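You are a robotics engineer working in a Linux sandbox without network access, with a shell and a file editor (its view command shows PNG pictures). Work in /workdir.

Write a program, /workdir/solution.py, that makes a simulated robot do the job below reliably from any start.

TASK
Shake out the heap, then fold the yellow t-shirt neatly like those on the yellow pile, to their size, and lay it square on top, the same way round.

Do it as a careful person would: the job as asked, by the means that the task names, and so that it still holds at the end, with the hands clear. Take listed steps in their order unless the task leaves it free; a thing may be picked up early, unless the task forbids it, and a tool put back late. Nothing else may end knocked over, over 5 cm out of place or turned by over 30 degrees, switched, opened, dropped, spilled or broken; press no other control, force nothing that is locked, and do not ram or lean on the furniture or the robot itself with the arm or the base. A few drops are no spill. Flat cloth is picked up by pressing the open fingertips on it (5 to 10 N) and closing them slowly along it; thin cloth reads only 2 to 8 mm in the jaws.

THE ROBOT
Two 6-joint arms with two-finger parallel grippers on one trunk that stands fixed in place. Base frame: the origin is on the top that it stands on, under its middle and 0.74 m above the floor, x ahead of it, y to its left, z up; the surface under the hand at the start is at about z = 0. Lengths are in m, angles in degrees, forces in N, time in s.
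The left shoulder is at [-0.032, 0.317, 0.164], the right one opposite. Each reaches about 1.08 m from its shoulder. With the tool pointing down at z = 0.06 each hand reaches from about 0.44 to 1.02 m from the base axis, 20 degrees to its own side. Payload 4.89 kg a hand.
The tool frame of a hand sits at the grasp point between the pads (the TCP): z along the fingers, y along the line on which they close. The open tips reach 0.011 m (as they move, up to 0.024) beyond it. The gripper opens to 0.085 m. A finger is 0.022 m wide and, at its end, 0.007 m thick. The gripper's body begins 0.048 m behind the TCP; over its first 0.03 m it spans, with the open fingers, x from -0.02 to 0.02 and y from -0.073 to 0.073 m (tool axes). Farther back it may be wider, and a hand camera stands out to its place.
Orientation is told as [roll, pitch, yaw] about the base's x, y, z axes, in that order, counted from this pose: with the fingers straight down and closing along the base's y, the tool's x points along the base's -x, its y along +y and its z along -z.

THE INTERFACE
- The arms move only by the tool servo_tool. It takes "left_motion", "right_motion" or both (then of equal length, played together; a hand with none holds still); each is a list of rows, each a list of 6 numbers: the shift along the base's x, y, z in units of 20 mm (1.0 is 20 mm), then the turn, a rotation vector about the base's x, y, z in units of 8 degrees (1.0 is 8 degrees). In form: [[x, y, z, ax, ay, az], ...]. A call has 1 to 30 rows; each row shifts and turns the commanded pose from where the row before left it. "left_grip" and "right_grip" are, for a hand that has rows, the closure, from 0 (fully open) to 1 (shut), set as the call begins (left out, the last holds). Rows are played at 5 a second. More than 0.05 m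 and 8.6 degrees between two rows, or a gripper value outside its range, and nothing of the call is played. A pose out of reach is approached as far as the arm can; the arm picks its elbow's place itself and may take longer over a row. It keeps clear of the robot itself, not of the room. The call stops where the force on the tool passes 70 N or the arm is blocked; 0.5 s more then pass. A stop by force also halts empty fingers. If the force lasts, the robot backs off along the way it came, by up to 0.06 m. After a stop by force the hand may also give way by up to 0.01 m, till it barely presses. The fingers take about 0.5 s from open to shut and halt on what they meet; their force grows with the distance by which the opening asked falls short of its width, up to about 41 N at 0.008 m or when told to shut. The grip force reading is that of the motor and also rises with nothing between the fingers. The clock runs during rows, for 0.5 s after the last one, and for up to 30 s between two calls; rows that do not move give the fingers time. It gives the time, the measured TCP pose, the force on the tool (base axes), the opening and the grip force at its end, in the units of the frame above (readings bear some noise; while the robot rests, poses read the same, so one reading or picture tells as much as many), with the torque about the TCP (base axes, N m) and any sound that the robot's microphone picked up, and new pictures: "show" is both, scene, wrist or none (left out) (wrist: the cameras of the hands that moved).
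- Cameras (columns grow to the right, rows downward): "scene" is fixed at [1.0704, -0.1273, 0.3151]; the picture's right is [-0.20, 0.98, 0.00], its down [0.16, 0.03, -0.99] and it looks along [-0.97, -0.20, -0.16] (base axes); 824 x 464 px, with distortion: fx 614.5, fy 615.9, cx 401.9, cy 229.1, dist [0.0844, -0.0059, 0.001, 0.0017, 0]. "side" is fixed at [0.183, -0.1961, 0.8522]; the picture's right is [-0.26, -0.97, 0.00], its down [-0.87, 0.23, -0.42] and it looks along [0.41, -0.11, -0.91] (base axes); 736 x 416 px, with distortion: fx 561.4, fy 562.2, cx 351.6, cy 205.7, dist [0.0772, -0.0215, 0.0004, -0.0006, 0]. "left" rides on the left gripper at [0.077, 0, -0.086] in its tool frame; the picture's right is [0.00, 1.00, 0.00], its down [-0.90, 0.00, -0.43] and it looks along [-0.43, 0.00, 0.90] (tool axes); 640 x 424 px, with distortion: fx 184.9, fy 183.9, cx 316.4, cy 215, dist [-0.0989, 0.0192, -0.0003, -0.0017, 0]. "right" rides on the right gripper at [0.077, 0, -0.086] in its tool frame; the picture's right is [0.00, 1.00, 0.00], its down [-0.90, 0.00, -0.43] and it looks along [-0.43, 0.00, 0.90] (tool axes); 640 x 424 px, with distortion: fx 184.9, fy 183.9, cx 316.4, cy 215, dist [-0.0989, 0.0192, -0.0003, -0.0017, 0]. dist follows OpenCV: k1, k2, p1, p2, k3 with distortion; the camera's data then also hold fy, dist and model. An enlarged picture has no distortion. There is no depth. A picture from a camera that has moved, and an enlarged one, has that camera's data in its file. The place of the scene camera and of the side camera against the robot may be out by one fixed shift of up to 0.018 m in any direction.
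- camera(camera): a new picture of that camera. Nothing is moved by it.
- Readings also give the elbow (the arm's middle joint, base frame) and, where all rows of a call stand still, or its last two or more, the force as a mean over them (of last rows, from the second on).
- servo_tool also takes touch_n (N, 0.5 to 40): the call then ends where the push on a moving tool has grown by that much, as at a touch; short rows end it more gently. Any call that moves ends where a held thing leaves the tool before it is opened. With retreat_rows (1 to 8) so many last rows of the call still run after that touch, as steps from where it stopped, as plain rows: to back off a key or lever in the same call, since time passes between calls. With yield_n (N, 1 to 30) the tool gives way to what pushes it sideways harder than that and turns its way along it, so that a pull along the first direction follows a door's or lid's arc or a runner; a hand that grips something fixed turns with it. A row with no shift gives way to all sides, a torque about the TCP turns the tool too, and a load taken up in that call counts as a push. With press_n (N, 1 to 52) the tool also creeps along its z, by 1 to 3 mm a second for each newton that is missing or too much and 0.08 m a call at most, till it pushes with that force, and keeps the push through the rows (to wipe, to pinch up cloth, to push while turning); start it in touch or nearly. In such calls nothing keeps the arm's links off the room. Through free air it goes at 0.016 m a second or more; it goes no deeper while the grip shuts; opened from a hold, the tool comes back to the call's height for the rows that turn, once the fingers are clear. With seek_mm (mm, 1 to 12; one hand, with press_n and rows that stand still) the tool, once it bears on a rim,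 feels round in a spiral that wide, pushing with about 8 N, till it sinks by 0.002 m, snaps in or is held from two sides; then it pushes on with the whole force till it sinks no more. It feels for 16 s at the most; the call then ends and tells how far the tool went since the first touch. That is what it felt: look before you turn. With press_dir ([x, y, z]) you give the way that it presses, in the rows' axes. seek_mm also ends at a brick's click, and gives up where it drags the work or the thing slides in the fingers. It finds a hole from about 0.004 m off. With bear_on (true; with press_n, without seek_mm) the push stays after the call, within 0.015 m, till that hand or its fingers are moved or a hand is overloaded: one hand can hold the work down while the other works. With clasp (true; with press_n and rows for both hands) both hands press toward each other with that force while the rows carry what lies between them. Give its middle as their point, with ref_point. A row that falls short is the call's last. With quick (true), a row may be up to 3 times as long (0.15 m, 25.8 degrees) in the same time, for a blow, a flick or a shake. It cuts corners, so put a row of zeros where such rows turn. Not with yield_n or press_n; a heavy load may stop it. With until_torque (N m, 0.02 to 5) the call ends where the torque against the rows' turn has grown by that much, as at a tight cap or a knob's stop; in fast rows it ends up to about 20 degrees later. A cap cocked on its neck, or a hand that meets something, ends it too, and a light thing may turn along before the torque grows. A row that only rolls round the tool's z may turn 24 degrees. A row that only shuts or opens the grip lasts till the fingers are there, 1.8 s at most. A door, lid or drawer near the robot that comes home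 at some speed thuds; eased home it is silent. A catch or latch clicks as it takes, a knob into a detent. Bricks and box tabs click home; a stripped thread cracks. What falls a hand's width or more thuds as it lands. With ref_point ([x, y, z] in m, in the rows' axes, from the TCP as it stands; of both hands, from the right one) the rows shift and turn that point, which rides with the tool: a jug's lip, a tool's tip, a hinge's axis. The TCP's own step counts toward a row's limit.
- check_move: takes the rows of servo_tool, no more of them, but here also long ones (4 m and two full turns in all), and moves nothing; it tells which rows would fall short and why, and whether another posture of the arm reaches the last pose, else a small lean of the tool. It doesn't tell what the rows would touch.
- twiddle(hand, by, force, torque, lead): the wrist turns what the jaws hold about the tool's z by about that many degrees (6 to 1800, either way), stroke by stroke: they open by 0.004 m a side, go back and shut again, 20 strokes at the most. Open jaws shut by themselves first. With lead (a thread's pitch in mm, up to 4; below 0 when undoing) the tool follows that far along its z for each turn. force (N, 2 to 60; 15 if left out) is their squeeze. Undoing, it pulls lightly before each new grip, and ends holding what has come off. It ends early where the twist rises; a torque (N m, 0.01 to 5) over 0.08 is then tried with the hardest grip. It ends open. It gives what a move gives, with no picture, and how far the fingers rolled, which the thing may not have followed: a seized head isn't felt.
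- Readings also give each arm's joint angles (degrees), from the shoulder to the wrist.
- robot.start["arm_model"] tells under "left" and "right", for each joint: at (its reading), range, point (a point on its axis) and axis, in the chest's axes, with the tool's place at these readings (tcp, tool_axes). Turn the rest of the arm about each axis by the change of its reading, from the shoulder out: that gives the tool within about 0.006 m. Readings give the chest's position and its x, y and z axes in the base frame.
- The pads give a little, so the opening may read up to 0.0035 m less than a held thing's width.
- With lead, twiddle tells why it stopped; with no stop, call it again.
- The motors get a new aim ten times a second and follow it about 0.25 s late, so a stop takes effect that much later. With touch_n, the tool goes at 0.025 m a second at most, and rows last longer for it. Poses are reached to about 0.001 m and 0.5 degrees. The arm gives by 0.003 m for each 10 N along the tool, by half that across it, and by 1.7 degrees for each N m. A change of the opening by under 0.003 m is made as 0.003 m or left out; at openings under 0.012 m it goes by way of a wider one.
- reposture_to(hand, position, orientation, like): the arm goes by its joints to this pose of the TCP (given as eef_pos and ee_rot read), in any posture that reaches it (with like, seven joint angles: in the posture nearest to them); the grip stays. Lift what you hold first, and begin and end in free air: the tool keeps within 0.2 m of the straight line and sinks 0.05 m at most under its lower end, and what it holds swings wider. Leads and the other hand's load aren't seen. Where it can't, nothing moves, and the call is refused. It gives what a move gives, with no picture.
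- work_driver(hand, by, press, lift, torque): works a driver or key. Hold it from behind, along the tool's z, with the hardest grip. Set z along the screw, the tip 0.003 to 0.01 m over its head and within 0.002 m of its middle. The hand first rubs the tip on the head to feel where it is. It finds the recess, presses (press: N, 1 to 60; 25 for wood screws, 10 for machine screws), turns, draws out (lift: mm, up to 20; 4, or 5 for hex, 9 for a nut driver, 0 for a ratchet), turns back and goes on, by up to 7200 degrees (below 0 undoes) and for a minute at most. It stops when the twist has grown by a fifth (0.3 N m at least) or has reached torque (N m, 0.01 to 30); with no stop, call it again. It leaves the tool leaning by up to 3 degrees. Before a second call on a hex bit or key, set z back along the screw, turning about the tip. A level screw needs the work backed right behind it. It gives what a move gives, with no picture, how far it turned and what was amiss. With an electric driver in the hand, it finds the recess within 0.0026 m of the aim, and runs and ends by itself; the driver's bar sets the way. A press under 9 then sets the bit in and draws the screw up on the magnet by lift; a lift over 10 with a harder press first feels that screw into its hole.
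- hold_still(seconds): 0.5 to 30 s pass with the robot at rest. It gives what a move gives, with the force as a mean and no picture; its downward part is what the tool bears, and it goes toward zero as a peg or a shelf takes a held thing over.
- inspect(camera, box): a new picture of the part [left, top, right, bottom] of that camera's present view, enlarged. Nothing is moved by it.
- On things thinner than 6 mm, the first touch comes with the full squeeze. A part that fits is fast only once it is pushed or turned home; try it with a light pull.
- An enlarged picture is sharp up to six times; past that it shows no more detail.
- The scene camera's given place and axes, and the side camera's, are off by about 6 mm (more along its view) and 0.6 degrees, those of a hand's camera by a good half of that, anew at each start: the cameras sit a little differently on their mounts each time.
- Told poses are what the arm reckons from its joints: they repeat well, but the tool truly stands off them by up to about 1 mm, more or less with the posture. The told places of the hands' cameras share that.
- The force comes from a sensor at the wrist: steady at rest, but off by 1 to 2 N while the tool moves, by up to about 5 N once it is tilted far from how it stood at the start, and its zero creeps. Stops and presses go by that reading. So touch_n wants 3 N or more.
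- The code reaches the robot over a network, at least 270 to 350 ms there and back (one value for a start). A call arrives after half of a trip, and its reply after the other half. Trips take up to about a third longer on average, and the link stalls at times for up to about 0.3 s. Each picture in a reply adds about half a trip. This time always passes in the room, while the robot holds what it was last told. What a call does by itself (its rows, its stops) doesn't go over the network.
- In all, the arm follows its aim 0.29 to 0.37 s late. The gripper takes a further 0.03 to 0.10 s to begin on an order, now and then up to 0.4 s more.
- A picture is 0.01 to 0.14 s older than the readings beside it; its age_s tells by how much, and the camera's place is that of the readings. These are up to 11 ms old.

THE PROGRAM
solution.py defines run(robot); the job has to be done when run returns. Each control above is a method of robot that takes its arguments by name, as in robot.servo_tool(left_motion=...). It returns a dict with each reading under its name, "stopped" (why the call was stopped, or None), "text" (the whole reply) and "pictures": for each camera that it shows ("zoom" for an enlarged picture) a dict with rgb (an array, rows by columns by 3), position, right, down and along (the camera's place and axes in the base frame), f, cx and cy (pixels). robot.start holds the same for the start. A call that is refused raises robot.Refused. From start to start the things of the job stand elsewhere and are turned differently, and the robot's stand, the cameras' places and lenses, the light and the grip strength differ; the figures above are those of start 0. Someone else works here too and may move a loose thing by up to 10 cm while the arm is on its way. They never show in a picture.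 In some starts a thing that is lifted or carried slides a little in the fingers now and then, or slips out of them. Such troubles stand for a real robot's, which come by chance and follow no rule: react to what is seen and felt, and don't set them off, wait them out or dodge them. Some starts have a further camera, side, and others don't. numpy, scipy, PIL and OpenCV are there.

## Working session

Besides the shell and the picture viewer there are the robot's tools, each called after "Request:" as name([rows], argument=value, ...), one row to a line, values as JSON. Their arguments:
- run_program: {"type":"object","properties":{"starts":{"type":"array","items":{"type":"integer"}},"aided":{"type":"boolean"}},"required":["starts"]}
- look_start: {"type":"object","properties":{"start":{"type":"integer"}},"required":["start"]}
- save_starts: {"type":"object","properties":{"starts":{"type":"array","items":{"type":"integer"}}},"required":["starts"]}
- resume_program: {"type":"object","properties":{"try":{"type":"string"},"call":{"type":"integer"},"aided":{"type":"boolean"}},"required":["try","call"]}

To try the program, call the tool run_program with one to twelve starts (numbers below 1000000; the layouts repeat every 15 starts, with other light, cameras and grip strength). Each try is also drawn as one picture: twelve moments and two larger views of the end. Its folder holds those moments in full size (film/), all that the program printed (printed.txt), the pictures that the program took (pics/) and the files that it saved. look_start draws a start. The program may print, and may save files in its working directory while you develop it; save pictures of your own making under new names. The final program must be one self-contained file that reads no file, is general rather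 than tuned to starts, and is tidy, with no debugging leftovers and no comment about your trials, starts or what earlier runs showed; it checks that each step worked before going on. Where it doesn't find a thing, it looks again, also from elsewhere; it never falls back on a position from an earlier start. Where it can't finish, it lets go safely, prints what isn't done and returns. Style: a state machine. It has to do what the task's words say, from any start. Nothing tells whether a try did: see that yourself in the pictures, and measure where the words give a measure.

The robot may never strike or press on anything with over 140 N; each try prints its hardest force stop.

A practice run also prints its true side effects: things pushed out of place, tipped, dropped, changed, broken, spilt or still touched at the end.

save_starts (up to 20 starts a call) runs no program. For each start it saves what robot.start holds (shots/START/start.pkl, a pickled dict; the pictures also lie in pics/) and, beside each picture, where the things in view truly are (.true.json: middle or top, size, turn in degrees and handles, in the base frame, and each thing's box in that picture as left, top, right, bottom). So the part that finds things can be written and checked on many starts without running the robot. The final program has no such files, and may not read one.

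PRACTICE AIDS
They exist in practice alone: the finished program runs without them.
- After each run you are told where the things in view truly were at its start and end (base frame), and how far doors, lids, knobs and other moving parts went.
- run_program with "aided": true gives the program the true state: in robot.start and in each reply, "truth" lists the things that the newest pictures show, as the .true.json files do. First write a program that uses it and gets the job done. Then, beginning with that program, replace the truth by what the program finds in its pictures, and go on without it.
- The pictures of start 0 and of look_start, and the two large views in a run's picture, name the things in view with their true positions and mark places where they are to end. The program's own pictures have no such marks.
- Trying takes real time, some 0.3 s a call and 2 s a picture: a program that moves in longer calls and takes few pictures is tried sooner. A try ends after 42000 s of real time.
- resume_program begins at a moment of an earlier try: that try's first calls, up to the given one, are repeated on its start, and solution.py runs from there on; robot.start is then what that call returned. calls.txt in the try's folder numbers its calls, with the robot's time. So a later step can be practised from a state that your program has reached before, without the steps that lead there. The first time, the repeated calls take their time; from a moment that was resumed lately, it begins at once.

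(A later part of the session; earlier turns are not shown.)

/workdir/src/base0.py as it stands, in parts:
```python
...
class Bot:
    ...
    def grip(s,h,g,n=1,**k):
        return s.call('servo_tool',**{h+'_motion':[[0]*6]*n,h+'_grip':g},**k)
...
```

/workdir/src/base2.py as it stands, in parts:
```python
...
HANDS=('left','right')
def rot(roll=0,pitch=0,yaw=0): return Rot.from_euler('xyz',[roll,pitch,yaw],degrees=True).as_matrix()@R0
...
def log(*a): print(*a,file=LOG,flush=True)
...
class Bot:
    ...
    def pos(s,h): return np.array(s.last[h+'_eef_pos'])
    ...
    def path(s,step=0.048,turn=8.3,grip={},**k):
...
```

View /workdir/view/o.png

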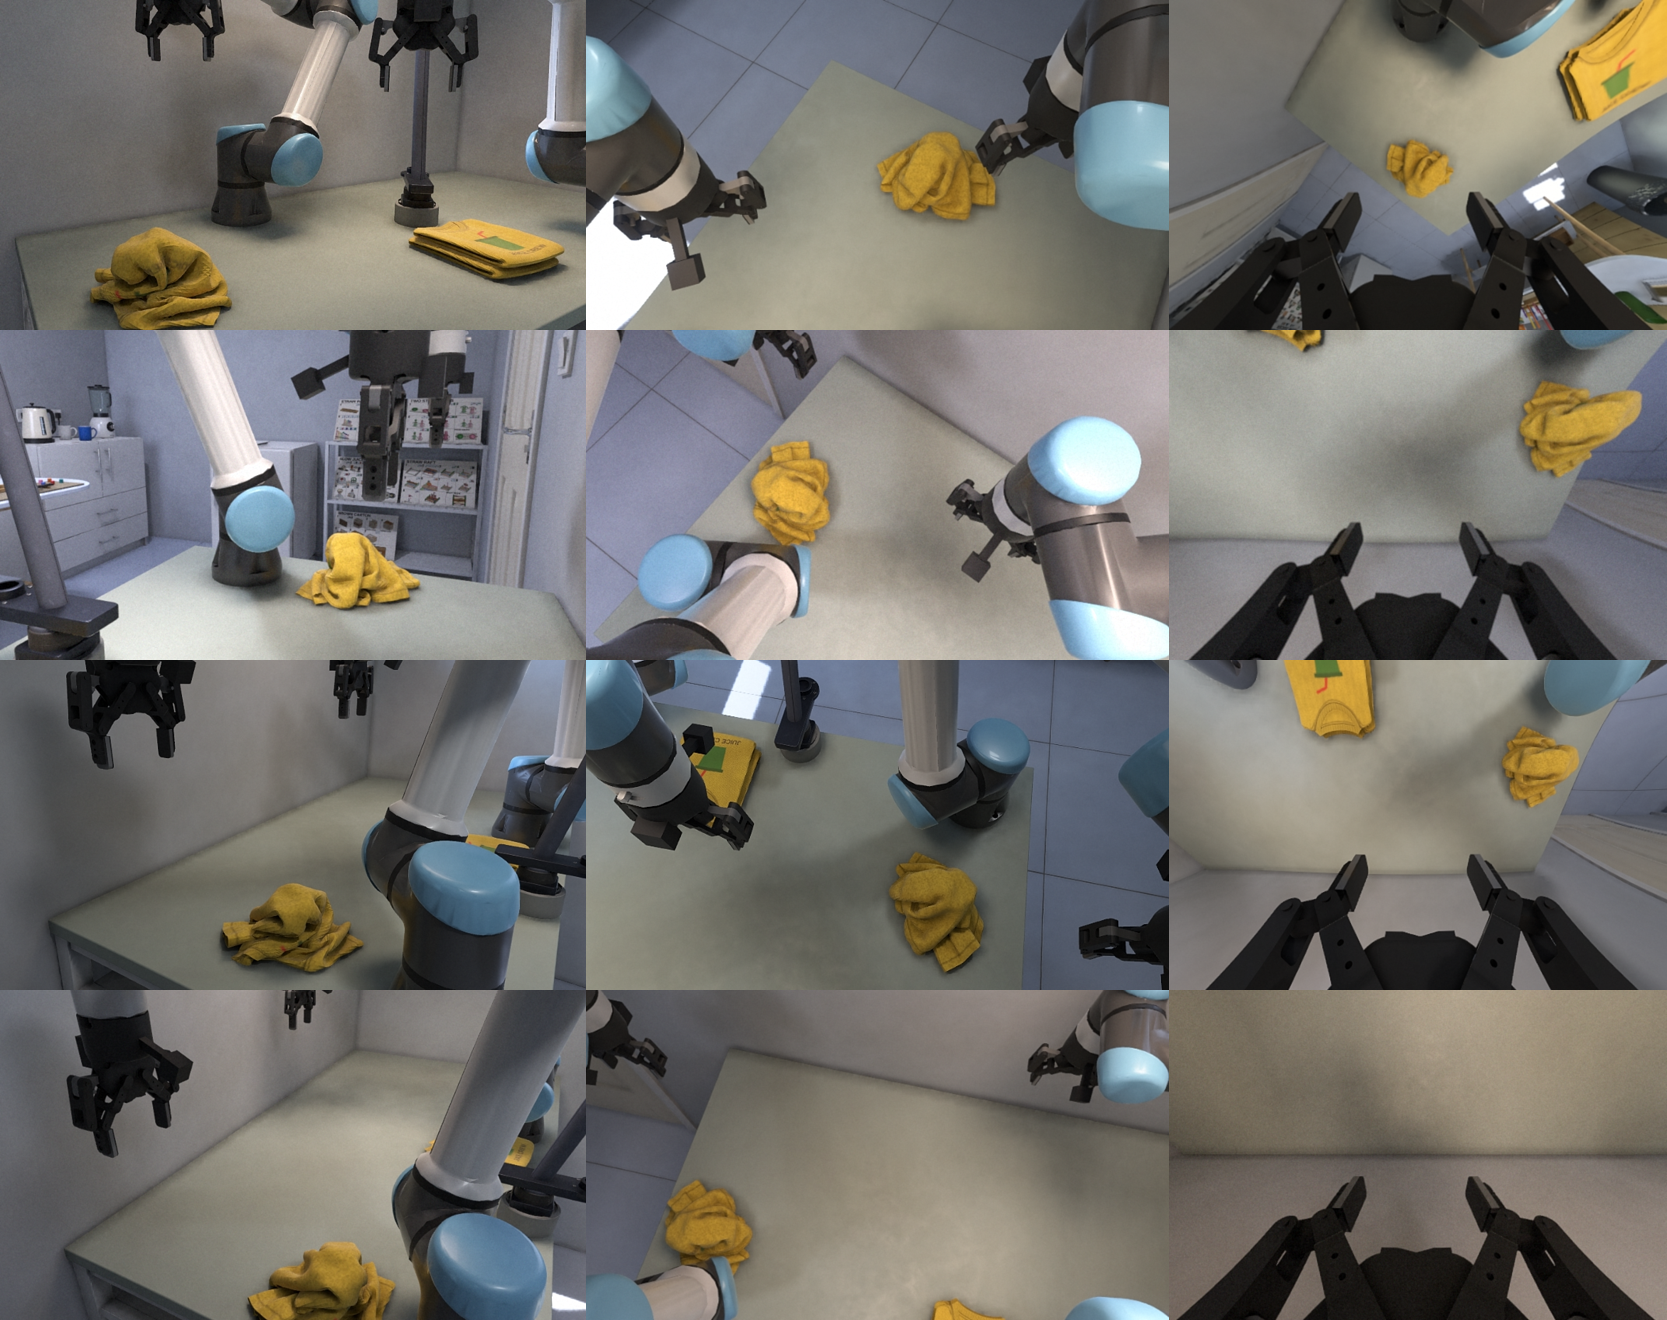

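```bash
cd /workdir; cat > src/arm.py <<'E'
SIDE={'left':1.,'right':-1.}
def chain(hand,p,R):
    """Joint angles and link points of an arm for tool poses p (n,3), R (n,3,3)."""
    m=np.array([1.,-SIDE[hand],1.]); p=p*m; x=R[:,:,0]*m; z=R[:,:,2]*m; y=np.cross(z,x)
    S=np.array([0.06,-0.42,0.164]); W3=p-0.242*z; d=W3-S; r=np.maximum(np.hypot(d[:,0],d[:,1]),0.1341)
    q1=np.arctan2(d[:,1],d[:,0])-np.arcsin(0.134/r); o=0*q1
    f=np.stack([np.cos(q1),np.sin(q1),o],1); n=np.stack([-f[:,1],f[:,0],o],1); up=np.array([0,0,1.])
    a=np.cross(z,n); a/=np.maximum(np.linalg.norm(a,axis=1,keepdims=True),1e-6)
    W2=W3-0.1*a; W1=W2-0.134*n
    rho=((W1-S)*f).sum(1); h=(W1-S)[:,2]; L=np.hypot(rho,h)
    q3=np.arccos(np.clip((L*L-0.425**2-0.392**2)/(2*0.425*0.392),-1,1))
    q2=np.arctan2(rho,h)-np.arccos(np.clip((L*L+0.425**2-0.392**2)/(2*L*0.425),-1,1))
    E=S+0.425*(np.sin(q2)[:,None]*f+np.cos(q2)[:,None]*up)
    q4=q2+q3+np.arctan2(a[:,2],(a*f).sum(1)); q5=np.arccos(np.clip((z*n).sum(1),-1,1))
    q6=np.arctan2(-(y*a).sum(1),-(x*a).sum(1))
    S=S+0*n
    caps=[(S-0.12*up,S+0.02*up,.06,3),(S+0.06*n,S+0.158*n,.06,3),(S+0.138*n,E+0.138*n,.05,8),(E+0.027*n,E+0.147*n,.056,3),
          (E+0.007*n,W1+0.007*n,.04,8),(W1-0.013*n,W1+0.134*n,.042,4),(W2-0.01*a,W3+0.01*a,.042,3),(W3-0.02*z,p-0.085*z,.043,5),
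          (p-0.06*z-0.035*y,p-0.06*z+0.035*y,.028,3),(p-0.012*y,p+0.012*y,.016,2),(p+0.045*x-0.105*z,p+0.08*x-0.095*z,.024,2)]
    c=np.concatenate([u[:,None]+(v-u)[:,None]*np.linspace(0,1,k)[:,None] for u,v,_,k in caps],1)*m
    return np.degrees(np.stack([q1,q2,q3,q4,q5,q6],1)),L,c,np.concatenate([[w]*k for _,_,w,k in caps])
def gap(c1,r1,c2,r2): return (np.linalg.norm(c1[:,:,None]-c2[:,None],axis=3)-r1[:,None]-r2).min((1,2))
MAST=np.array([[0,0,0.02],[0,0,0.07]]+[[-0.3*t,0,0.1+t] for t in np.arange(0,0.8,0.04)])[None],np.array([0.055]*2+[0.024]*20)
E
cat > src/c1.py <<'E'
def run(robot):
    b=Bot(robot); rng=np.random.default_rng(int(abs(b.pos('left')[0])*1e4))
    b.path(left=[([0.4,0.3,0.4],rot())],right=[([0.4,-0.3,0.4],rot())])
    for i in range(150):
        h=HANDS[i%2]; s=SIDE[h]; kind=i//2%3
        if kind==0: a=rng.uniform(-0.3,1.7); r=rng.uniform(0.12,0.3); p=np.array([0.06+r*math.cos(a),s*(0.42-r*math.sin(a)),rng.uniform(0.03,0.3)])
        elif kind==1: p=np.array([rng.uniform(0,0.15),rng.uniform(-0.15,0.15),rng.uniform(0.05,0.25)])
        else: p=b.pos(HANDS[1-i%2])+[rng.uniform(-0.2,0.2),s*rng.uniform(0.03,0.2),rng.uniform(-0.2,0.1)]
        R=rot(rng.uniform(-25,25),rng.uniform(-25,25),rng.uniform(-100,100))
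        p0,R0_=b.cmd[h]; d=np.r_[(p-p0)/0.02,Rot.from_matrix(R@R0_.T).as_rotvec(degrees=True)/8]/30
        o=robot.check_move(**{h+'_motion':[d.tolist()]*30})
        log(h,repr(np.round(p0,4).tolist()),repr(np.round(d,5).tolist()),repr(o['text']))
    log(b.last['text'])
E
cat src/base2.py src/arm.py src/c1.py > solution.py
python - <<'E'
import os; os.chdir('/tmp')
exec(open('/workdir/src/base2.py').read()+open('/workdir/src/arm.py').read())
for h,p,e in [('left',[0.237,0.2997,0.0634],[-0.3,0.2,89.9]),('right',[0.235,-0.0134,0.0601],[-0.6,0.4,90.2]),('right',[0.573,-0.0021,0.531],[0,0,90]),('left',[0.3867,-0.0498,0.3216],[0,0,0.3])]:
    q,L,c,r=chain(h,np.array([p]),rot(*e)[None]); print(q.round(1),L,len(r),gap(c[:,:14],r[:14],c[:,25:],r[25:]))
E
```

```text
[[ -4.9 -42.5 158.6 116.4  89.8 -85. ]] [0.15513706] 44 [0.03584175]
[[ 49.5   7.  129.4 136.5  90.7  40.7]] [0.35072749] 44 [0.20130419]
[[27.5 42.   0.  42.  90.  62.5]] [0.8192327] 44 [0.27290262]
[[ 41.6   8.8  84.2  93.   90.  -41.9]] [0.60655225] 44 [0.29003488]
```

Request:
run_program(starts=[14], aided=true)

```text
start 14: the program ran to its end; ended at 57 s after 151 calls; force stops 0; side effects: none; picture: runs/011_start14/film.png
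truly, at the start (base frame, m): yellow t-shirt middle [0.323, 0.371, 0.032], its own corners (two of the hem, then the upper outer ends) [[0.317, 0.292, 0.001], [0.319, 0.365, 0.001], [0.428, 0.407, 0.001], [0.239, 0.327, 0.001]], the middle of its top edge [0.357, 0.451, 0.005], 21% lying open
truly, at the end (base frame, m): yellow t-shirt middle [0.323, 0.371, 0.032], its own corners (two of the hem, then the upper outer ends) [[0.317, 0.292, 0.001], [0.319, 0.365, 0.001], [0.428, 0.407, 0.001], [0.239, 0.327, 0.001]], the middle of its top edge [0.357, 0.451, 0.005], 21% lying open
```

```bash
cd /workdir
head -8 runs/011_start14/log.txt | cut -c1-500
cat > /tmp/an.py <<'E'
import os,re,ast; os.chdir('/tmp')
exec(open('/workdir/src/base2.py').read()+open('/workdir/src/arm.py').read())
oth={'left':chain('right',np.array([[0.4,-0.3,0.4]]),rot()[None]),'right':chain('left',np.array([[0.4,0.3,0.4]]),rot()[None])}
out={0:[],1:[],2:[]}
for i,l in enumerate([l for l in open('/workdir/runs/011_start14/log.txt') if re.match(r'(left|right) \[',l)]):
    m=re.match(r'(\w+) (\[.*?\]) (\[.*?\]) (.*)',l); h=m[1]; p0=np.array(eval(m[2])); d=np.array(eval(m[3])); t=eval(m[4])
    k=np.arange(1,31)[:,None]; P=p0+k*d[:3]*0.02; R=Rot.from_rotvec(k*d[3:]*8,degrees=True).as_matrix()@rot()
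    q,L,c,r=chain(h,P,R)
    g=np.stack([gap(c[:,:14],r[:14],c[:,25:],r[25:]),gap(c[:,6:],r[6:],*MAST),gap(c,r,oth[h][2],oth[h][3])],1)
    mm=re.search(r'rows? (\d+)',t)
    if mm and 'short' in t:
        j=int(mm[1])-1; why=re.search(r'row \d+: (.*?);',t)
        out[i//2%3].append(f"BAD {g[j].round(3)} q3={q[j,2]:.0f} {why[1][:38] if why else t[:60]}")
    else: out[i//2%3].append(f"ok  {g.min(0).round(3)} q3={q[:,2].max():.0f}")
for k in out:
    bad=[s for s in out[k] if s[0]=='B']; ok=[s for s in out[k] if s[0]=='o']
    print(k,len(bad),len(ok)); print('\n'.join(bad[:16]))
    print('\n'.join(sorted(ok,key=lambda s:float(s[5:s.index(']')].split()[k]))[:5]))
E
python /tmp/an.py
```

```text
#1 t=2.4  l=[0.399,0.299,0.4] [0,0,0] w=0.0852 F=[0,0,0] r=[0.4,-0.3,0.4] [0,0,0] w=0.0852 F=[0,1,0]
left [0.4, 0.3, 0.4] [-0.25184, -0.04089, -0.41883, 0.03726, -0.07044, -0.03673] 'every row is in reach'
right [0.4, -0.3, 0.4] [-0.4544, 0.05145, -0.39128, -0.02353, 0.02099, 0.32479] "right hand would fall short: row 28, 29, 30 (row 28: the arm would meet the robot's body; short by 0.011 m and 2.0 degrees; no clear posture reaches the last pose from here; it does with the tool turned by [-3.0, -15.0, 2.0] degrees about the base axes)"
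left [0.4, 0.3, 0.4] [-0.51176, -0.48548, -0.28576, -0.06213, 0.03802, 0.00846] 'every row is in reach'
right [0.4, -0.3, 0.4] [-0.44695, 0.69303, -0.39842, 0.02634, 0.01713, 0.24442] 'every row is in reach'
left [0.4, 0.3, 0.4] [-0.21041, -0.81906, -0.27939, 0.09247, -0.00783, 0.17986] 'left hand would fall short: row 28, 29, 30 (row 28: the arm would meet the other arm; short by 0.004 m and 0.0 degrees; no clear posture reaches the last pose from here; it does with the tool turned by [-11.0, -10.0, -2.0] degrees about the base axes)'
right [0.4, -0.3, 0.4] [0.14757, 0.67514, 0.08013, 0.06233, -0.05112, -0.19514] 'every row is in reach'
left [0.4, 0.3, 0.4] [-0.10741, 0.15503, -0.37361, -0.01661, -0.0567, -0.28389] 'every row is in reach'
0 16 34
BAD [0.046 0.201 0.418] q3=142 the arm would meet the robot's body
BAD [0.025 0.186 0.406] q3=145 the arm would meet the robot's body
BAD [0.022 0.069 0.288] q3=145 the arm would meet the robot's body
BAD [ 0.035 -0.022  0.207] q3=136 the arm can't take that pose from this
BAD [0.008 0.197 0.389] q3=148 the arm would meet the robot's body
BAD [0.016 0.014 0.272] q3=131 the arm would meet the robot's body
BAD [ 0.042 -0.009  0.233] q3=130 the arm would meet the robot's body
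BAD [0.031 0.136 0.376] q3=134 the arm would meet the robot's body
BAD [0.029 0.035 0.288] q3=143 the arm would meet the robot's body
BAD [0.025 0.197 0.39 ] q3=153 the arm would meet the robot's body
BAD [0.054 0.004 0.261] q3=144 the arm would meet the robot's body
BAD [ 0.078 -0.05   0.204] q3=123 the arm would meet the robot's body
BAD [0.047 0.198 0.404] q3=138 the arm would meet the robot's body
BAD [0.029 0.196 0.407] q3=145 the arm would meet the robot's body
BAD [0.018 0.032 0.265] q3=130 the arm would meet the robot's body
BAD [0.013 0.06  0.304] q3=160 the arm would meet the robot's body
ok  [0.039 0.157 0.356] q3=154
ok  [0.042 0.187 0.404] q3=130
ok  [0.042 0.132 0.373] q3=158
ok  [0.05  0.19  0.404] q3=152
ok  [0.05  0.189 0.404] q3=145
1 15 35
BAD [ 0.099 -0.007  0.148] q3=150 the arm would meet the robot's body
BAD [ 0.201 -0.024  0.162] q3=129 the arm would meet the robot's body
BAD [0.287 0.07  0.001] q3=97 the arm would meet the other arm
BAD [0.28  0.009 0.059] q3=104 the arm would meet the robot's body
BAD [0.183 0.008 0.205] q3=128 the arm would meet the robot's body
BAD [0.274 0.023 0.098] q3=107 the arm would meet the robot's body
BAD [ 0.141 -0.005  0.114] q3=142 the arm would meet the robot's body
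BAD [0.277 0.012 0.095] q3=105 the arm would meet the robot's body
BAD [ 0.225 -0.016  0.096] q3=124 the arm would meet the robot's body
BAD [ 0.228 -0.014  0.023] q3=123 the arm would meet the robot's body
BAD [0.269 0.011 0.078] q3=109 the arm would meet the robot's body
BAD [ 0.198 -0.017  0.184] q3=130 the arm would meet the robot's body
BAD [ 0.228 -0.016  0.202] q3=121 the arm would meet the robot's body
BAD [ 0.194 -0.032  0.147] q3=131 the arm would meet the robot's body
BAD [0.29  0.015 0.049] q3=95 the arm would meet the robot's body
ok  [ 0.191 -0.001  0.128] q3=132
ok  [ 0.236 -0.001  0.118] q3=121
ok  [0.235 0.007 0.117] q3=121
ok  [0.095 0.013 0.182] q3=150
ok  [0.184 0.019 0.077] q3=133
2 19 31
BAD [ 0.29   0.156 -0.012] q3=66 the arm would meet the other arm
BAD [0.25  0.194 0.156] q3=0 joint 3 at its end (1 is at the should
BAD [0.29  0.168 0.008] q3=38 the arm would meet the other arm
BAD [ 0.29   0.179 -0.015] q3=71 the arm would meet the other arm
BAD [ 0.29   0.168 -0.005] q3=62 the arm would meet the other arm
BAD [0.302 0.19  0.086] q3=0 joint 3 at its end (1 is at the should
BAD [0.282 0.17  0.092] q3=0 joint 3 at its end (1 is at the should
BAD [ 0.29   0.18  -0.003] q3=64 the arm would meet the other arm
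BAD [ 0.29   0.18  -0.017] q3=61 the arm would meet the other arm
BAD [0.259 0.191 0.149] q3=0 joint 3 at its end (1 is at the should
BAD [ 0.291  0.158 -0.02 ] q3=52 the arm would meet the other arm
BAD [ 0.29   0.159 -0.015] q3=57 the arm would meet the other arm
BAD [ 0.29   0.177 -0.018] q3=70 the arm would meet the other arm
BAD [ 0.292  0.165 -0.013] q3=24 the arm would meet the other arm
BAD [0.284 0.181 0.097] q3=0 joint 3 at its end (1 is at the should
BAD [ 0.291  0.161 -0.024] q3=46 the arm would meet the other arm
ok  [ 0.281  0.159 -0.003] q3=99
ok  [0.283 0.196 0.005] q3=98
ok  [0.283 0.119 0.013] q3=101
ok  [0.284 0.196 0.024] q3=98
ok  [0.283 0.179 0.026] q3=99
```

```bash
cd /workdir
cat > src/lib3.py <<'E'
import itertools, math
import numpy as np, cv2
from scipy.spatial.transform import Rotation as Rot
HANDS=('left','right'); OTHER={'left':'right','right':'left'}; SIDE={'left':1.,'right':-1.}
DOWN=np.diag([-1.,1.,-1.]); UP=np.array([0,0,1.])
LOG=open('log.txt','w')
def log(*a): print(*a,file=LOG,flush=True)
norm=np.linalg.norm
def rot(roll=0,pitch=0,yaw=0): return Rot.from_euler('xyz',[roll,pitch,yaw],degrees=True).as_matrix()@DOWN
def unit(v): v=np.asarray(v,float); return v/max(norm(v),1e-9)
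def at(p,z): return np.array([p[0],p[1],z],float)
def perp(d): return np.array([-d[1],d[0]])
def heading(d): return math.degrees(math.atan2(d[1],d[0]))
def way(a): return np.array([math.cos(math.radians(a)),math.sin(math.radians(a))])
def jaws(d): return rot(0,0,heading(d)-90)
def spin(a): return Rot.from_euler('z',a,degrees=True).as_matrix()
def lean(d,a):
    """Turn that moves the wrist towards d by the angle a."""
    return Rot.from_rotvec(at(perp(unit(d)),0)*a,degrees=True).as_matrix()
def tipz(w): return float(np.interp(w,[0,0.02,0.047,0.065,0.085],[0.024,0.0238,0.021,0.0175,0.011]))
def project(p,P):
    d=np.asarray(P,float)-np.asarray(p['position'])
    z=d@np.asarray(p['along']); ok=z>1e-3; z=np.where(ok,z,1e-3)
    x=d@np.asarray(p['right'])/z; y=d@np.asarray(p['down'])/z
    if p.get('dist') is not None:
        r2=x*x+y*y; k1,k2,p1,p2,k3=p['dist']; ok&=r2<9
        s=1+k1*r2+k2*r2*r2+k3*r2**3
        x,y=x*s+2*p1*x*y+p2*(r2+2*x*x),y*s+p1*(r2+2*y*y)+2*p2*x*y
    return np.stack([np.where(ok,p['f']*x+p['cx'],-1e4),np.where(ok,p.get('fy',p['f'])*y+p['cy'],-1e4)],-1)
def chain(hand,p,R):
    m=np.array([1.,-SIDE[hand],1.]); p=p*m; x=R[:,:,0]*m; z=R[:,:,2]*m; y=np.cross(z,x)
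    S=np.array([0.06,-0.42,0.164]); W3=p-0.242*z; d=W3-S; r=np.maximum(np.hypot(d[:,0],d[:,1]),0.1341)
    q1=np.arctan2(d[:,1],d[:,0])-np.arcsin(0.134/r); o=0*q1
    f=np.stack([np.cos(q1),np.sin(q1),o],1); n=np.stack([-f[:,1],f[:,0],o],1)
    a=np.cross(z,n); a/=np.maximum(norm(a,axis=1,keepdims=True),1e-6)
    W2=W3-0.1*a; W1=W2-0.134*n
    rho=((W1-S)*f).sum(1); h=(W1-S)[:,2]; L=np.hypot(rho,h)
    q3=np.arccos(np.clip((L*L-0.425**2-0.392**2)/(2*0.425*0.392),-1,1))
    q2=np.arctan2(rho,h)-np.arccos(np.clip((L*L+0.425**2-0.392**2)/(2*L*0.425),-1,1))
    E=S+0.425*(np.sin(q2)[:,None]*f+np.cos(q2)[:,None]*UP)
    q4=q2+q3+np.arctan2(a[:,2],(a*f).sum(1)); q5=np.arccos(np.clip((z*n).sum(1),-1,1))
    q6=np.arctan2((y*a).sum(1),-(x*a).sum(1))
    S=S+0*n
    caps=[(S-0.12*UP,S+0.02*UP),(S+0.06*n,S+0.158*n),(S+0.138*n,E+0.138*n),(E+0.027*n,E+0.147*n),
          (E+0.007*n,W1+0.007*n),(W1-0.013*n,W1+0.134*n),(W2-0.01*a,W3+0.01*a),(W3-0.02*z,p-0.085*z),
          (p+0.045*x-0.105*z,p+0.08*x-0.095*z),(p-0.06*z-0.035*y,p-0.06*z+0.035*y),(p-0.012*y,p+0.012*y)]
    c=np.concatenate([u[:,None]+(v-u)[:,None]*np.linspace(0,1,k)[:,None] for (u,v),k in zip(caps,BALLS)],1)*m
    return np.degrees(np.stack([q1,q2,q3,q4,q5,q6],1)),L,c
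BALLS=[3,3,8,3,8,4,3,5,2,3,2]
RADII=np.repeat([.06,.06,.05,.056,.04,.042,.042,.043,.024,.028,.016],BALLS)
MAST=np.array([[0,0,0.02],[0,0,0.07]]+[[-0.3*t,0,0.1+t] for t in np.arange(0,0.8,0.04)])[None],np.array([0.055]*2+[0.024]*20)
def gap(c1,r1,c2,r2):
    d=(c1*c1).sum(2)[:,:,None]+(c2*c2).sum(2)[:,None]-2*c1@c2.transpose(0,2,1)
    return (np.sqrt(np.maximum(d,0))-r1[:,None]-r2).min()
def steps(frames,step,turn):
    """Poses between frames, for each hand that the first frame names; later frames may leave a hand out."""
    now=dict(frames[0]); now.pop('step',0); out={h:([p[None]],[R[None]]) for h,(p,R) in now.items()}
    for f in frames[1:]:
        d={}
        for h,(p,R) in now.items():
            q,S=f.get(h,(p,R)); d[h]=(q-p,Rot.from_matrix(S@R.T).as_rotvec(degrees=True))
        n=max(1,*(math.ceil(max(norm(a)/min(step,f.get('step',1)),norm(b)/turn)-1e-6) for a,b in d.values()))
        t=np.arange(1,n+1)[:,None]/n
        for h,(p,R) in now.items():
            out[h][0].append(p+t*d[h][0]); out[h][1].append(Rot.from_rotvec(t*d[h][1],degrees=True).as_matrix()@R)
            now[h]=(out[h][0][-1][-1],out[h][1][-1][-1])
    return {h:(np.concatenate(p),np.concatenate(R)) for h,(p,R) in out.items()}
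class Bot:
    def __init__(s,robot):
        s.r=robot; s.last=robot.start; s.n=0; s.truth=None; s.pile=None; s.note(robot.start); s.cmd={}; s.sync()
        s.walls=[(np.array([1.,0]),0.74)]
    def sync(s,hands=HANDS):
        for h in hands: s.cmd[h]=(s.pos(h),s.R(h))
    def note(s,o):
        for t in o.get('truth',[]) or []:
            if t['name']=='yellow t-shirt': s.truth=t
            if t['name'].startswith('folded') and t['centre'][2]>0.02: s.pile=t
    def pos(s,h): return np.array(s.last[h+'_eef_pos'])
    def R(s,h): return rot(*s.last[h+'_ee_rot'])
    def F(s,h): return np.array(s.last[h+'_force'])
    def width(s,h): return s.last[h+'_grip_width']
    def call(s,name,**k):
        o=getattr(s.r,name)(**k); s.n+=1; s.note(o)
        if 'left_eef_pos' in o: s.last=o
        L=s.last
        f=lambda h:f"{h[0]}={np.round(L[h+'_eef_pos'],3).tolist()} {np.round(L[h+'_ee_rot']).astype(int).tolist()} w={L[h+'_grip_width']} F={np.round(L[h+'_force']).astype(int).tolist()}"
        if name in('camera','inspect'): log(f"#{s.n} {name}")
        else: log(f"#{s.n} t={L['clock']} {(o.get('stopped') or '')[:60]} {f('left')} {f('right')}".replace(', ',','))
        return o
    def margins(s,frames):
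        m={}; c={}
        for h,(p,R) in steps(frames,0.06,20).items():
            q,L,c[h]=chain(h,p,R); k=c[h]
            m[h,'reach']=0.805-L.max()
            m[h,'joints']=0.003*min(160-q[:,2].max(),65-abs(q[:,4]-90).max(),165-abs(q[:,5]).max(),q[:,3].min()+55,160-abs(q[:,0]).max())
            m[h,'self']=gap(k[:,:14],RADII[:14],k[:,25:],RADII[25:])-0.05
            m[h,'mast']=gap(k[:,6:],RADII[6:],*MAST)-0.02
            m[h,'table']=(k[:,6:42,2]-RADII[6:42]).min()+0.005
            m[h,'wall']=min(d-(k[:,9:,:2]@n+RADII[9:]).max() for n,d in s.walls)-0.015
        if len(c)==2: m['arms']=gap(c['left'],RADII,c['right'],RADII)-0.012
        return m
    def margin(s,frames): return min(s.margins(frames).values())
    def best(s,options,enough=0.02):
        """The option (cost, frames, ...) with room to spare at the least cost."""
        top=None
        for o in sorted(options,key=lambda o:o[0]):
            if top and top[0]>=enough-o[0]: break
            m=s.margin(o[1]); v=min(m,enough)-o[0]-(m<0)
            if not top or v>top[0]: top=(v,m,o)
        if top[1]<0: log('NO ROOM',{k:round(v,3) for k,v in s.margins(top[2][1]).items() if v<0})
        return top[2]
    def play(s,rows,grip={},**k):
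        N=len(next(iter(rows.values())))
        for j in range(0,N,30):
            a=dict(k)
            if j+30<N: a.pop('show',None)
            for h in rows:
                rr=np.array(rows[h][j:j+30],float)
                a[h+'_motion']=(rr/([0.02]*3+[8]*3)).tolist()
                if h in grip: a[h+'_grip']=1-grip[h]/0.085
                p,R=s.cmd[h]
                for r in rr: p=p+r[:3]; R=Rot.from_rotvec(r[3:],degrees=True).as_matrix()@R
                s.cmd[h]=(p,R)
            o=s.call('servo_tool',**a)
            if o['stopped']: s.sync(); break
            if 'out of reach' in o['text']: log(o['text']); s.sync(); break
            for h in rows:
                if 'press_n' in k: s.cmd[h]=(s.pos(h)-s.F(h)*[0,0,0.0003],s.cmd[h][1])
                elif norm(s.F(h))<2.5 and norm(s.cmd[h][0]-s.pos(h))>0.004:
                    log('   drift',h,np.round(s.cmd[h][0]-s.pos(h),4)); s.sync([h])
        return o
    def go(s,frames,grip={},step=0.049,turn=8.5,**k):
        hands=[h for h in HANDS if h in grip or any(h in f for f in frames)]; rows={}
        for h,(p,R) in steps([{h:s.cmd[h] for h in hands}]+frames,step,turn).items():
            rows[h]=np.c_[np.diff(p,axis=0),Rot.from_matrix(R[1:]@R[:-1].transpose(0,2,1)).as_rotvec(degrees=True)]
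        return s.play(rows,grip,**k)
    def rows(s,hands,rows,grip=None,**k):
        return s.play({h:[list(r)+[0]*(6-len(r)) for r in rows] for h in hands},{} if grip is None else dict.fromkeys(hands,grip),**k)
    def route(s,goal):
        """Frames that lead through free air to the goal."""
        now=dict(s.cmd); goal={**now,**goal}; options=[]
        def high(f,z): return {h:(at(p,max(p[2],z)),R) for h,(p,R) in f.items()}
        a,b=high(now,0.1),high(goal,0.1)
        home={h:(np.array([0.42,0.28*SIDE[h],0.25]),rot()) for h in HANDS}
        mid={h:((a[h][0]+b[h][0])/2,rot(0,0,-30*SIDE[h])) for h in HANDS}
        vias=[[]]+[[{h:b[h]}] for h in HANDS]+[[mid]]+[[{h:mid[h],OTHER[h]:b[OTHER[h]]}] for h in HANDS]
        vias+=[[{h:home[h],OTHER[h]:b[OTHER[h]]}] for h in HANDS]+[[home]]+[[{h:home[h]},{OTHER[h]:b[OTHER[h]]}] for h in HANDS]
        for i,v in enumerate(vias): options.append((0.001*i,[a]+v+[b]))
        fr=s.best(options,0.005)[1]+[goal]; out=[]
        for f in fr:
            if any(norm(f[h][0]-now[h][0])+norm(f[h][1]-now[h][1])>1e-3 for h in f): out.append(f)
            now.update(f)
        return out
    def pinch(s,grips,w=0.04,z=0.003,force=7,park={}):
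        pose=lambda dz:{h:(at(p,tipz(w)+z+dz),R) for h,(p,R) in grips.items()}
        s.go(s.route({**park,**pose(0.05)})+[pose(0.008),pose(-0.0005)],dict.fromkeys(grips,w))
        for i in range(4):
            if all(3<s.F(h)[2]<13 for h in grips): break
            s.rows(grips,[[0,0,0]]*3,press_n=force)
        s.rows(grips,[[0,0,0]],0,press_n=force)
    def release(s,hands,w=0.04,back={}):
        s.play({h:[[0]*6,[0]*6,np.r_[back.get(h,UP)*0.015,0,0,0],np.r_[back.get(h,UP)*0.02+0.02*UP,0,0,0]] for h in hands},dict.fromkeys(hands,w))
    def stretch(s,far=0.08):
        d=unit(s.pos('left')-s.pos('right'))*0.005; n=int(far/0.01)
        s.play({h:[np.r_[d*SIDE[h],0,0,0]]*n for h in HANDS},touch_n=3.5)
    def shake(s,hands,v,n=2):
        v=np.array(v,float); s.rows(hands,[v/2]+[-v,v]*(n-1)+[-v,v/2],quick=True)
    def look(s,c,h=0.47,hand=None):
        options=[]
        for e in [hand] if hand else HANDS:
            o=OTHER[e]
            options.append((0.01*SIDE[e]*-np.sign(c[1]),[{e:(np.array([c[0]+0.077-0.14*h,c[1],h-0.086]),rot()),o:(np.array([0.40,c[1]+0.42*SIDE[o],0.25]),rot())}],e))
        _,(f,),e=s.best(options)
        s.go(s.route(f),{e:0.085})
        pic=s.call('inspect',camera=e,box=[130,10,502,256])['pictures']['zoom']
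        if s.truth: log('   TRUTH',str({k:s.truth[k] for k in('own_corners','neck','lies_open','top_z') if k in s.truth}).replace(', ',','))
        return pic
E
cat > src/e8.py <<'E'
TPL=np.array([[-.16,.44],[.16,.44],[.253,.113],[-.253,.113],[0,.013]])
def keys(b): return np.array(b.truth['own_corners']+[b.truth['neck']])[:,:2]
def fit(src,dst):
    a,c=src.mean(0),dst.mean(0); U,_,V=np.linalg.svd((src-a).T@(dst-c)); M=U@V
    log('fit',np.round(norm((src-a)@M+c-dst,axis=1),3))
    return lambda u,v:(np.array([u,v])-a)@M+c
def carry(b,moves,w=0.04,z=0.003,tilt=35,force=7,high=0.8):
    """moves: (from, to) pairs; each is pinched across its way and laid over."""
    options=[]; n=len(moves)
    for hs in itertools.permutations(HANDS,n):
        for flips in itertools.product((1,-1),repeat=n):
            for out in ((0,10,20,30) if n==2 else (0,)):
                fr=[{} for i in range(5)]; park={}; back={}; cost=out*0.0003
                for i,(h,f,(P,Q)) in enumerate(zip(hs,flips,moves)):
                    d=unit(Q-P); R=jaws(f*d); L=norm(Q-P)/2; cost+=0.002*norm(R-rot())
                    O=lean(P-moves[1-i][0],out) if n==2 else np.eye(3)
                    fr[0][h]=(at(P,0.024+z),O@R)
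                    fr[1][h]=(at(P+0.25*L*d,0.035+z+0.4*L),O@R)
                    fr[2][h]=(at(P+L*d,0.03+z+high*L),lean(d,tilt*0.3)@O@R)
                    fr[3][h]=(at(Q-0.25*L*d,0.035+z+0.3*L),lean(d,tilt*0.8)@O@R)
                    fr[4][h]=(at(Q,0.033+z),lean(d,tilt)@O@R); back[h]=-fr[4][h][1][:,2]
                if n==1:
                    o=OTHER[hs[0]]; park={o:(np.array([0.45,0.1+0.4*SIDE[o],0.25]),rot())}; fr[0].update(park)
                options.append((cost,fr,hs,park,back))
    _,fr,hs,park,back=b.best(options)
    b.pinch({h:fr[0][h] for h in hs},w,z,force,park)
    b.go(fr[1:],step=0.03)
    b.release(hs,0.035,back)
def hang(b,P,Q,x_end=0.33,yc=0.12):
    d=unit(P-Q); options=[]
    for fl,fr_ in itertools.product((1,-1),repeat=2):
        g={'left':(at(P,0.03),jaws(fl*perp(d))),'right':(at(Q,0.03),jaws(fr_*perp(d)))}
        a=90-heading(d); l=norm(P-Q)
        up={h:(at(p,0.15),R) for h,(p,R) in g.items()}
        top={h:(np.array([0.52,yc+SIDE[h]*l/2,0.42]),spin(a)@R) for h,(p,R) in g.items()}
        end={h:(np.array([x_end,yc+SIDE[h]*l/2,0.03]),R) for h,(p,R) in top.items()}
        options.append((0.002*(fl+fr_+2),[g,up,top,end]))
    fr=b.best(options)[1]
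    b.pinch(fr[0]); b.go(fr[1:3]); b.stretch(); b.shake(HANDS,[0.12,0,0])
    y={h:b.pos(h)[1]-0.006*SIDE[h] for h in HANDS}
    b.go([{h:(np.array([x,y[h],z]),b.cmd[h][1]) for h in HANDS} for x,z in((0.66,0.36),(0.66,0.31),(x_end+0.03,0.05),(x_end,0.033))])
    b.release(HANDS)
def run(robot):
    b=Bot(robot); k=keys(b); c=[0.42,0.12]
    hang(b,k[2]+[0.012,-0.018],k[0]+[-0.02,0.02])
    b.look(c); k=keys(b)
    W=fit(TPL[[0,3,4]],k[[0,3,4]]); T=W(.16,.44); d=unit(T-k[1])
    carry(b,[(k[1]+0.028*d,T-0.015*d)],w=0.035,z=0.006,force=5)
    b.look(c); k=keys(b); W=fit(TPL[[0,3,4]],k[[0,3,4]])
    for s in (1,-1):
        G=[(0.14,0.42),(0.215,0.135)]
        carry(b,[(W(s*u,v),W(s*(0.19-u+0.02),v)) for u,v in G])
        b.look(c); k2=keys(b)
        W0=W; sh=k2[4]-k[4]; k=k2; W=lambda u,v,W0=W0,sh=sh:W0(u,v)+sh
E
cat src/lib3.py src/e8.py > solution.py
cat > tools/dry.py <<'E'
# kinematic stand-in for the robot: checks row limits and plans
import numpy as np,os,sys,time
from scipy.spatial.transform import Rotation as Rot
class Dry:
    def __init__(s,l,r,truths):
        s.p={'left':np.array(l,float),'right':np.array(r,float)}; s.R={h:np.eye(3) for h in s.p}; s.w=dict.fromkeys(s.p,0.085); s.t=0; s.truths=truths; s.i=0; s.start=s.o()
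    def o(s,stop=None):
        o={'clock':round(s.t,1),'stopped':stop,'text':'','truth':s.truths[min(s.i,len(s.truths)-1)],'pictures':{'zoom':None}}
        for h in s.p:
            o[h+'_eef_pos']=s.p[h].tolist(); o[h+'_ee_rot']=Rot.from_matrix(s.R[h]).as_euler('xyz',degrees=True).tolist(); o[h+'_force']=[0,0,6 if s.p[h][2]<0.03 else 0]; o[h+'_grip_width']=max(s.w[h],0.003)
        return o
    def servo_tool(s,**k):
        for h in s.p:
            rr=k.get(h+'_motion') or []; assert len(rr)<=30; n=0
            if h+'_grip' in k: s.w[h]=0.085*(1-k[h+'_grip'])
            for r in rr[:3] if 'touch_n' in k else rr:
                r=np.array(r); m=3 if k.get('quick') else 1
                assert np.linalg.norm(r[:3])*0.02<=0.05*m and np.linalg.norm(r[3:])*8<=8.6*m,r
                s.p[h]=s.p[h]+r[:3]*0.02; s.R[h]=Rot.from_rotvec(r[3:]*8,degrees=True).as_matrix()@s.R[h]
        s.t+=1.1+0.2*max(len(k.get(h+'_motion') or []) for h in s.p)
        return s.o('touch' if 'touch_n' in k else None)
    def inspect(s,**k): s.i+=1; s.t+=.45; return s.o()
def tee(k): return [{'name':'yellow t-shirt','own_corners':[list(p)+[0] for p in k[:4]],'neck':list(k[4])+[0]}]
E
cat > /tmp/d.py <<'E'
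import sys,os,time; sys.path.insert(0,'/workdir/tools'); os.chdir('/tmp')
from dry import *
exec(open('/workdir/solution.py').read())
S=[[0.601,-0.028],[0.602,0.29],[0.325,0.355],[0.322,-0.087],[0.25,0.13]]
W=fit(TPL[[0,2]],np.array([[0.33,-0.14],[0.33,0.385]]))
F=np.array([W(*t) for t in TPL]); 
if F[3,0]<0.33: F[:,0]=0.66-F[:,0]
D=F.copy(); D[1,0]=0.66-D[1,0]; print(F.round(2))
t=time.time(); run(Dry([0.3,0.55,0.3],[0.464,0.14,0.364],[tee(S),tee(D),tee(F)])); print(time.time()-t)
E
python /tmp/d.py; cut -c1-170 /tmp/log.txt | grep -v TRUTH
```

```text
[[ 0.33 -0.14]
 [ 0.13  0.11]
 [ 0.33  0.39]
 [ 0.64 -0.01]
 [ 0.57  0.25]]
0.056433677673339844
fit [0.001 0.001]
#1 t=3.1  l=[0.337,0.337,0.024] [0,0,-55] w=0.04 F=[0,0,6] r=[0.581,-0.008,0.024] [0,0,-55] w=0.04 F=[0,0,6]
#2 t=4.4  l=[0.337,0.337,0.024] [0,0,-55] w=0.003 F=[0,0,6] r=[0.581,-0.008,0.024] [0,0,-55] w=0.003 F=[0,0,6]
#3 t=7.5  l=[0.52,0.331,0.422] [0,0,-90] w=0.003 F=[0,0,0] r=[0.52,-0.091,0.422] [0,0,-90] w=0.003 F=[0,0,0]
#4 t=10.2 touch l=[0.52,0.346,0.422] [0,0,-90] w=0.003 F=[0,0,0] r=[0.52,-0.106,0.422] [0,0,-90] w=0.003 F=[0,0,0]
#5 t=12.3  l=[0.52,0.346,0.422] [0,0,-90] w=0.003 F=[0,0,0] r=[0.52,-0.106,0.422] [0,0,-90] w=0.003 F=[0,0,0]
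#6 t=16.6  l=[0.33,0.34,0.033] [0,0,-90] w=0.003 F=[0,0,0] r=[0.33,-0.1,0.033] [0,0,-90] w=0.003 F=[0,0,0]
#7 t=18.5  l=[0.33,0.34,0.088] [0,0,-90] w=0.04 F=[0,0,0] r=[0.33,-0.1,0.088] [0,0,-90] w=0.04 F=[0,0,0]
#8 t=22.0  l=[0.431,0.12,0.384] [0,0,0] w=0.085 F=[0,0,0] r=[0.4,-0.3,0.25] [0,0,0] w=0.04 F=[0,0,0]
#9 inspect
fit [0. 0. 0.]
#10 t=26.4  l=[0.501,0.11,0.028] [0,0,-90] w=0.03500000000000001 F=[0,0,6] r=[0.45,-0.3,0.25] [0,0,0] w=0.04 F=[0,0,0]
#11 t=27.7  l=[0.501,0.11,0.028] [0,0,-90] w=0.003 F=[0,0,6] r=[0.45,-0.3,0.25] [0,0,0] w=0.04 F=[0,0,0]
#12 t=32.4  l=[0.146,0.11,0.041] [35,0,-90] w=0.003 F=[0,0,0] r=[0.45,-0.3,0.25] [0,0,0] w=0.04 F=[0,0,0]
#13 t=34.2  l=[0.126,0.11,0.089] [35,0,-90] w=0.03500000000000001 F=[0,0,0] r=[0.45,-0.3,0.25] [0,0,0] w=0.04 F=[0,0,0]
#14 t=38.0  l=[0.431,0.12,0.386] [0,0,0] w=0.085 F=[0,0,0] r=[0.4,-0.3,0.25] [0,0,0] w=0.04 F=[0,0,0]
#15 inspect
fit [0. 0. 0.]
#16 t=42.3  l=[0.336,0.342,0.026] [0,0,38] w=0.04 F=[0,0,6] r=[0.159,0.107,0.024] [0,0,38] w=0.04 F=[0,0,6]
#17 t=43.6  l=[0.336,0.342,0.026] [0,0,38] w=0.003 F=[0,0,6] r=[0.159,0.107,0.024] [0,0,38] w=0.003 F=[0,0,6]
#18 t=47.3  l=[0.473,0.17,0.038] [35,0,38] w=0.003 F=[0,0,0] r=[0.203,0.052,0.038] [35,0,38] w=0.003 F=[0,0,0]
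#19 t=49.2  l=[0.485,0.154,0.086] [35,0,38] w=0.03500000000000001 F=[0,0,0] r=[0.215,0.036,0.086] [35,0,38] w=0.03500000000000001 F=[0,0,0]
#20 t=52.3  l=[0.431,0.12,0.386] [0,0,0] w=0.085 F=[0,0,0] r=[0.4,-0.3,0.252] [0,0,0] w=0.03500000000000001 F=[0,0,0]
#21 inspect
#22 t=56.1  l=[0.603,0.005,0.026] [0,0,38] w=0.04 F=[0,0,6] r=[0.333,-0.113,0.026] [0,0,38] w=0.04 F=[0,0,6]
#23 t=57.4  l=[0.603,0.005,0.026] [0,0,38] w=0.003 F=[0,0,6] r=[0.333,-0.113,0.026] [0,0,38] w=0.003 F=[0,0,6]
#24 t=61.1  l=[0.467,0.178,0.038] [-35,0,38] w=0.003 F=[0,0,0] r=[0.29,-0.058,0.038] [-35,0,38] w=0.003 F=[0,0,0]
#25 t=63.0  l=[0.454,0.194,0.086] [-35,0,38] w=0.03500000000000001 F=[0,0,0] r=[0.277,-0.042,0.086] [-35,0,38] w=0.03500000000000001 F=[0,0,0]
#26 t=65.7  l=[0.431,0.12,0.386] [0,0,0] w=0.085 F=[0,0,0] r=[0.4,-0.3,0.252] [0,0,0] w=0.03500000000000001 F=[0,0,0]
#27 inspect
```

Request:
resume_program(try="007_start14", call=23, aided=true)

```text
start 14: the program ran to its end; ended at 138 s after 31 calls; force stops 0; side effects: none; picture: runs/012_start14/film.png
truly, at the start (base frame, m): yellow t-shirt middle [0.323, 0.371, 0.032], its own corners (two of the hem, then the upper outer ends) [[0.317, 0.292, 0.001], [0.319, 0.365, 0.001], [0.428, 0.407, 0.001], [0.239, 0.327, 0.001]], the middle of its top edge [0.357, 0.451, 0.005], 21% lying open
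truly, at the end (base frame, m): yellow t-shirt middle [0.304, 0.152, 0.016], its own corners (two of the hem, then the upper outer ends) [[0.289, -0.035, 0.01], [0.29, 0.121, 0.051], [0.347, 0.319, 0.001], [0.341, 0.054, 0.001]], the middle of its top edge [0.264, 0.135, 0.009], 30% lying open; folded yellow t-shirt middle [0.137, -0.176, 0.031], turned -91.0 degrees; folded yellow t-shirt middle [0.147, -0.173, 0.01], turned -93.0 degrees
```

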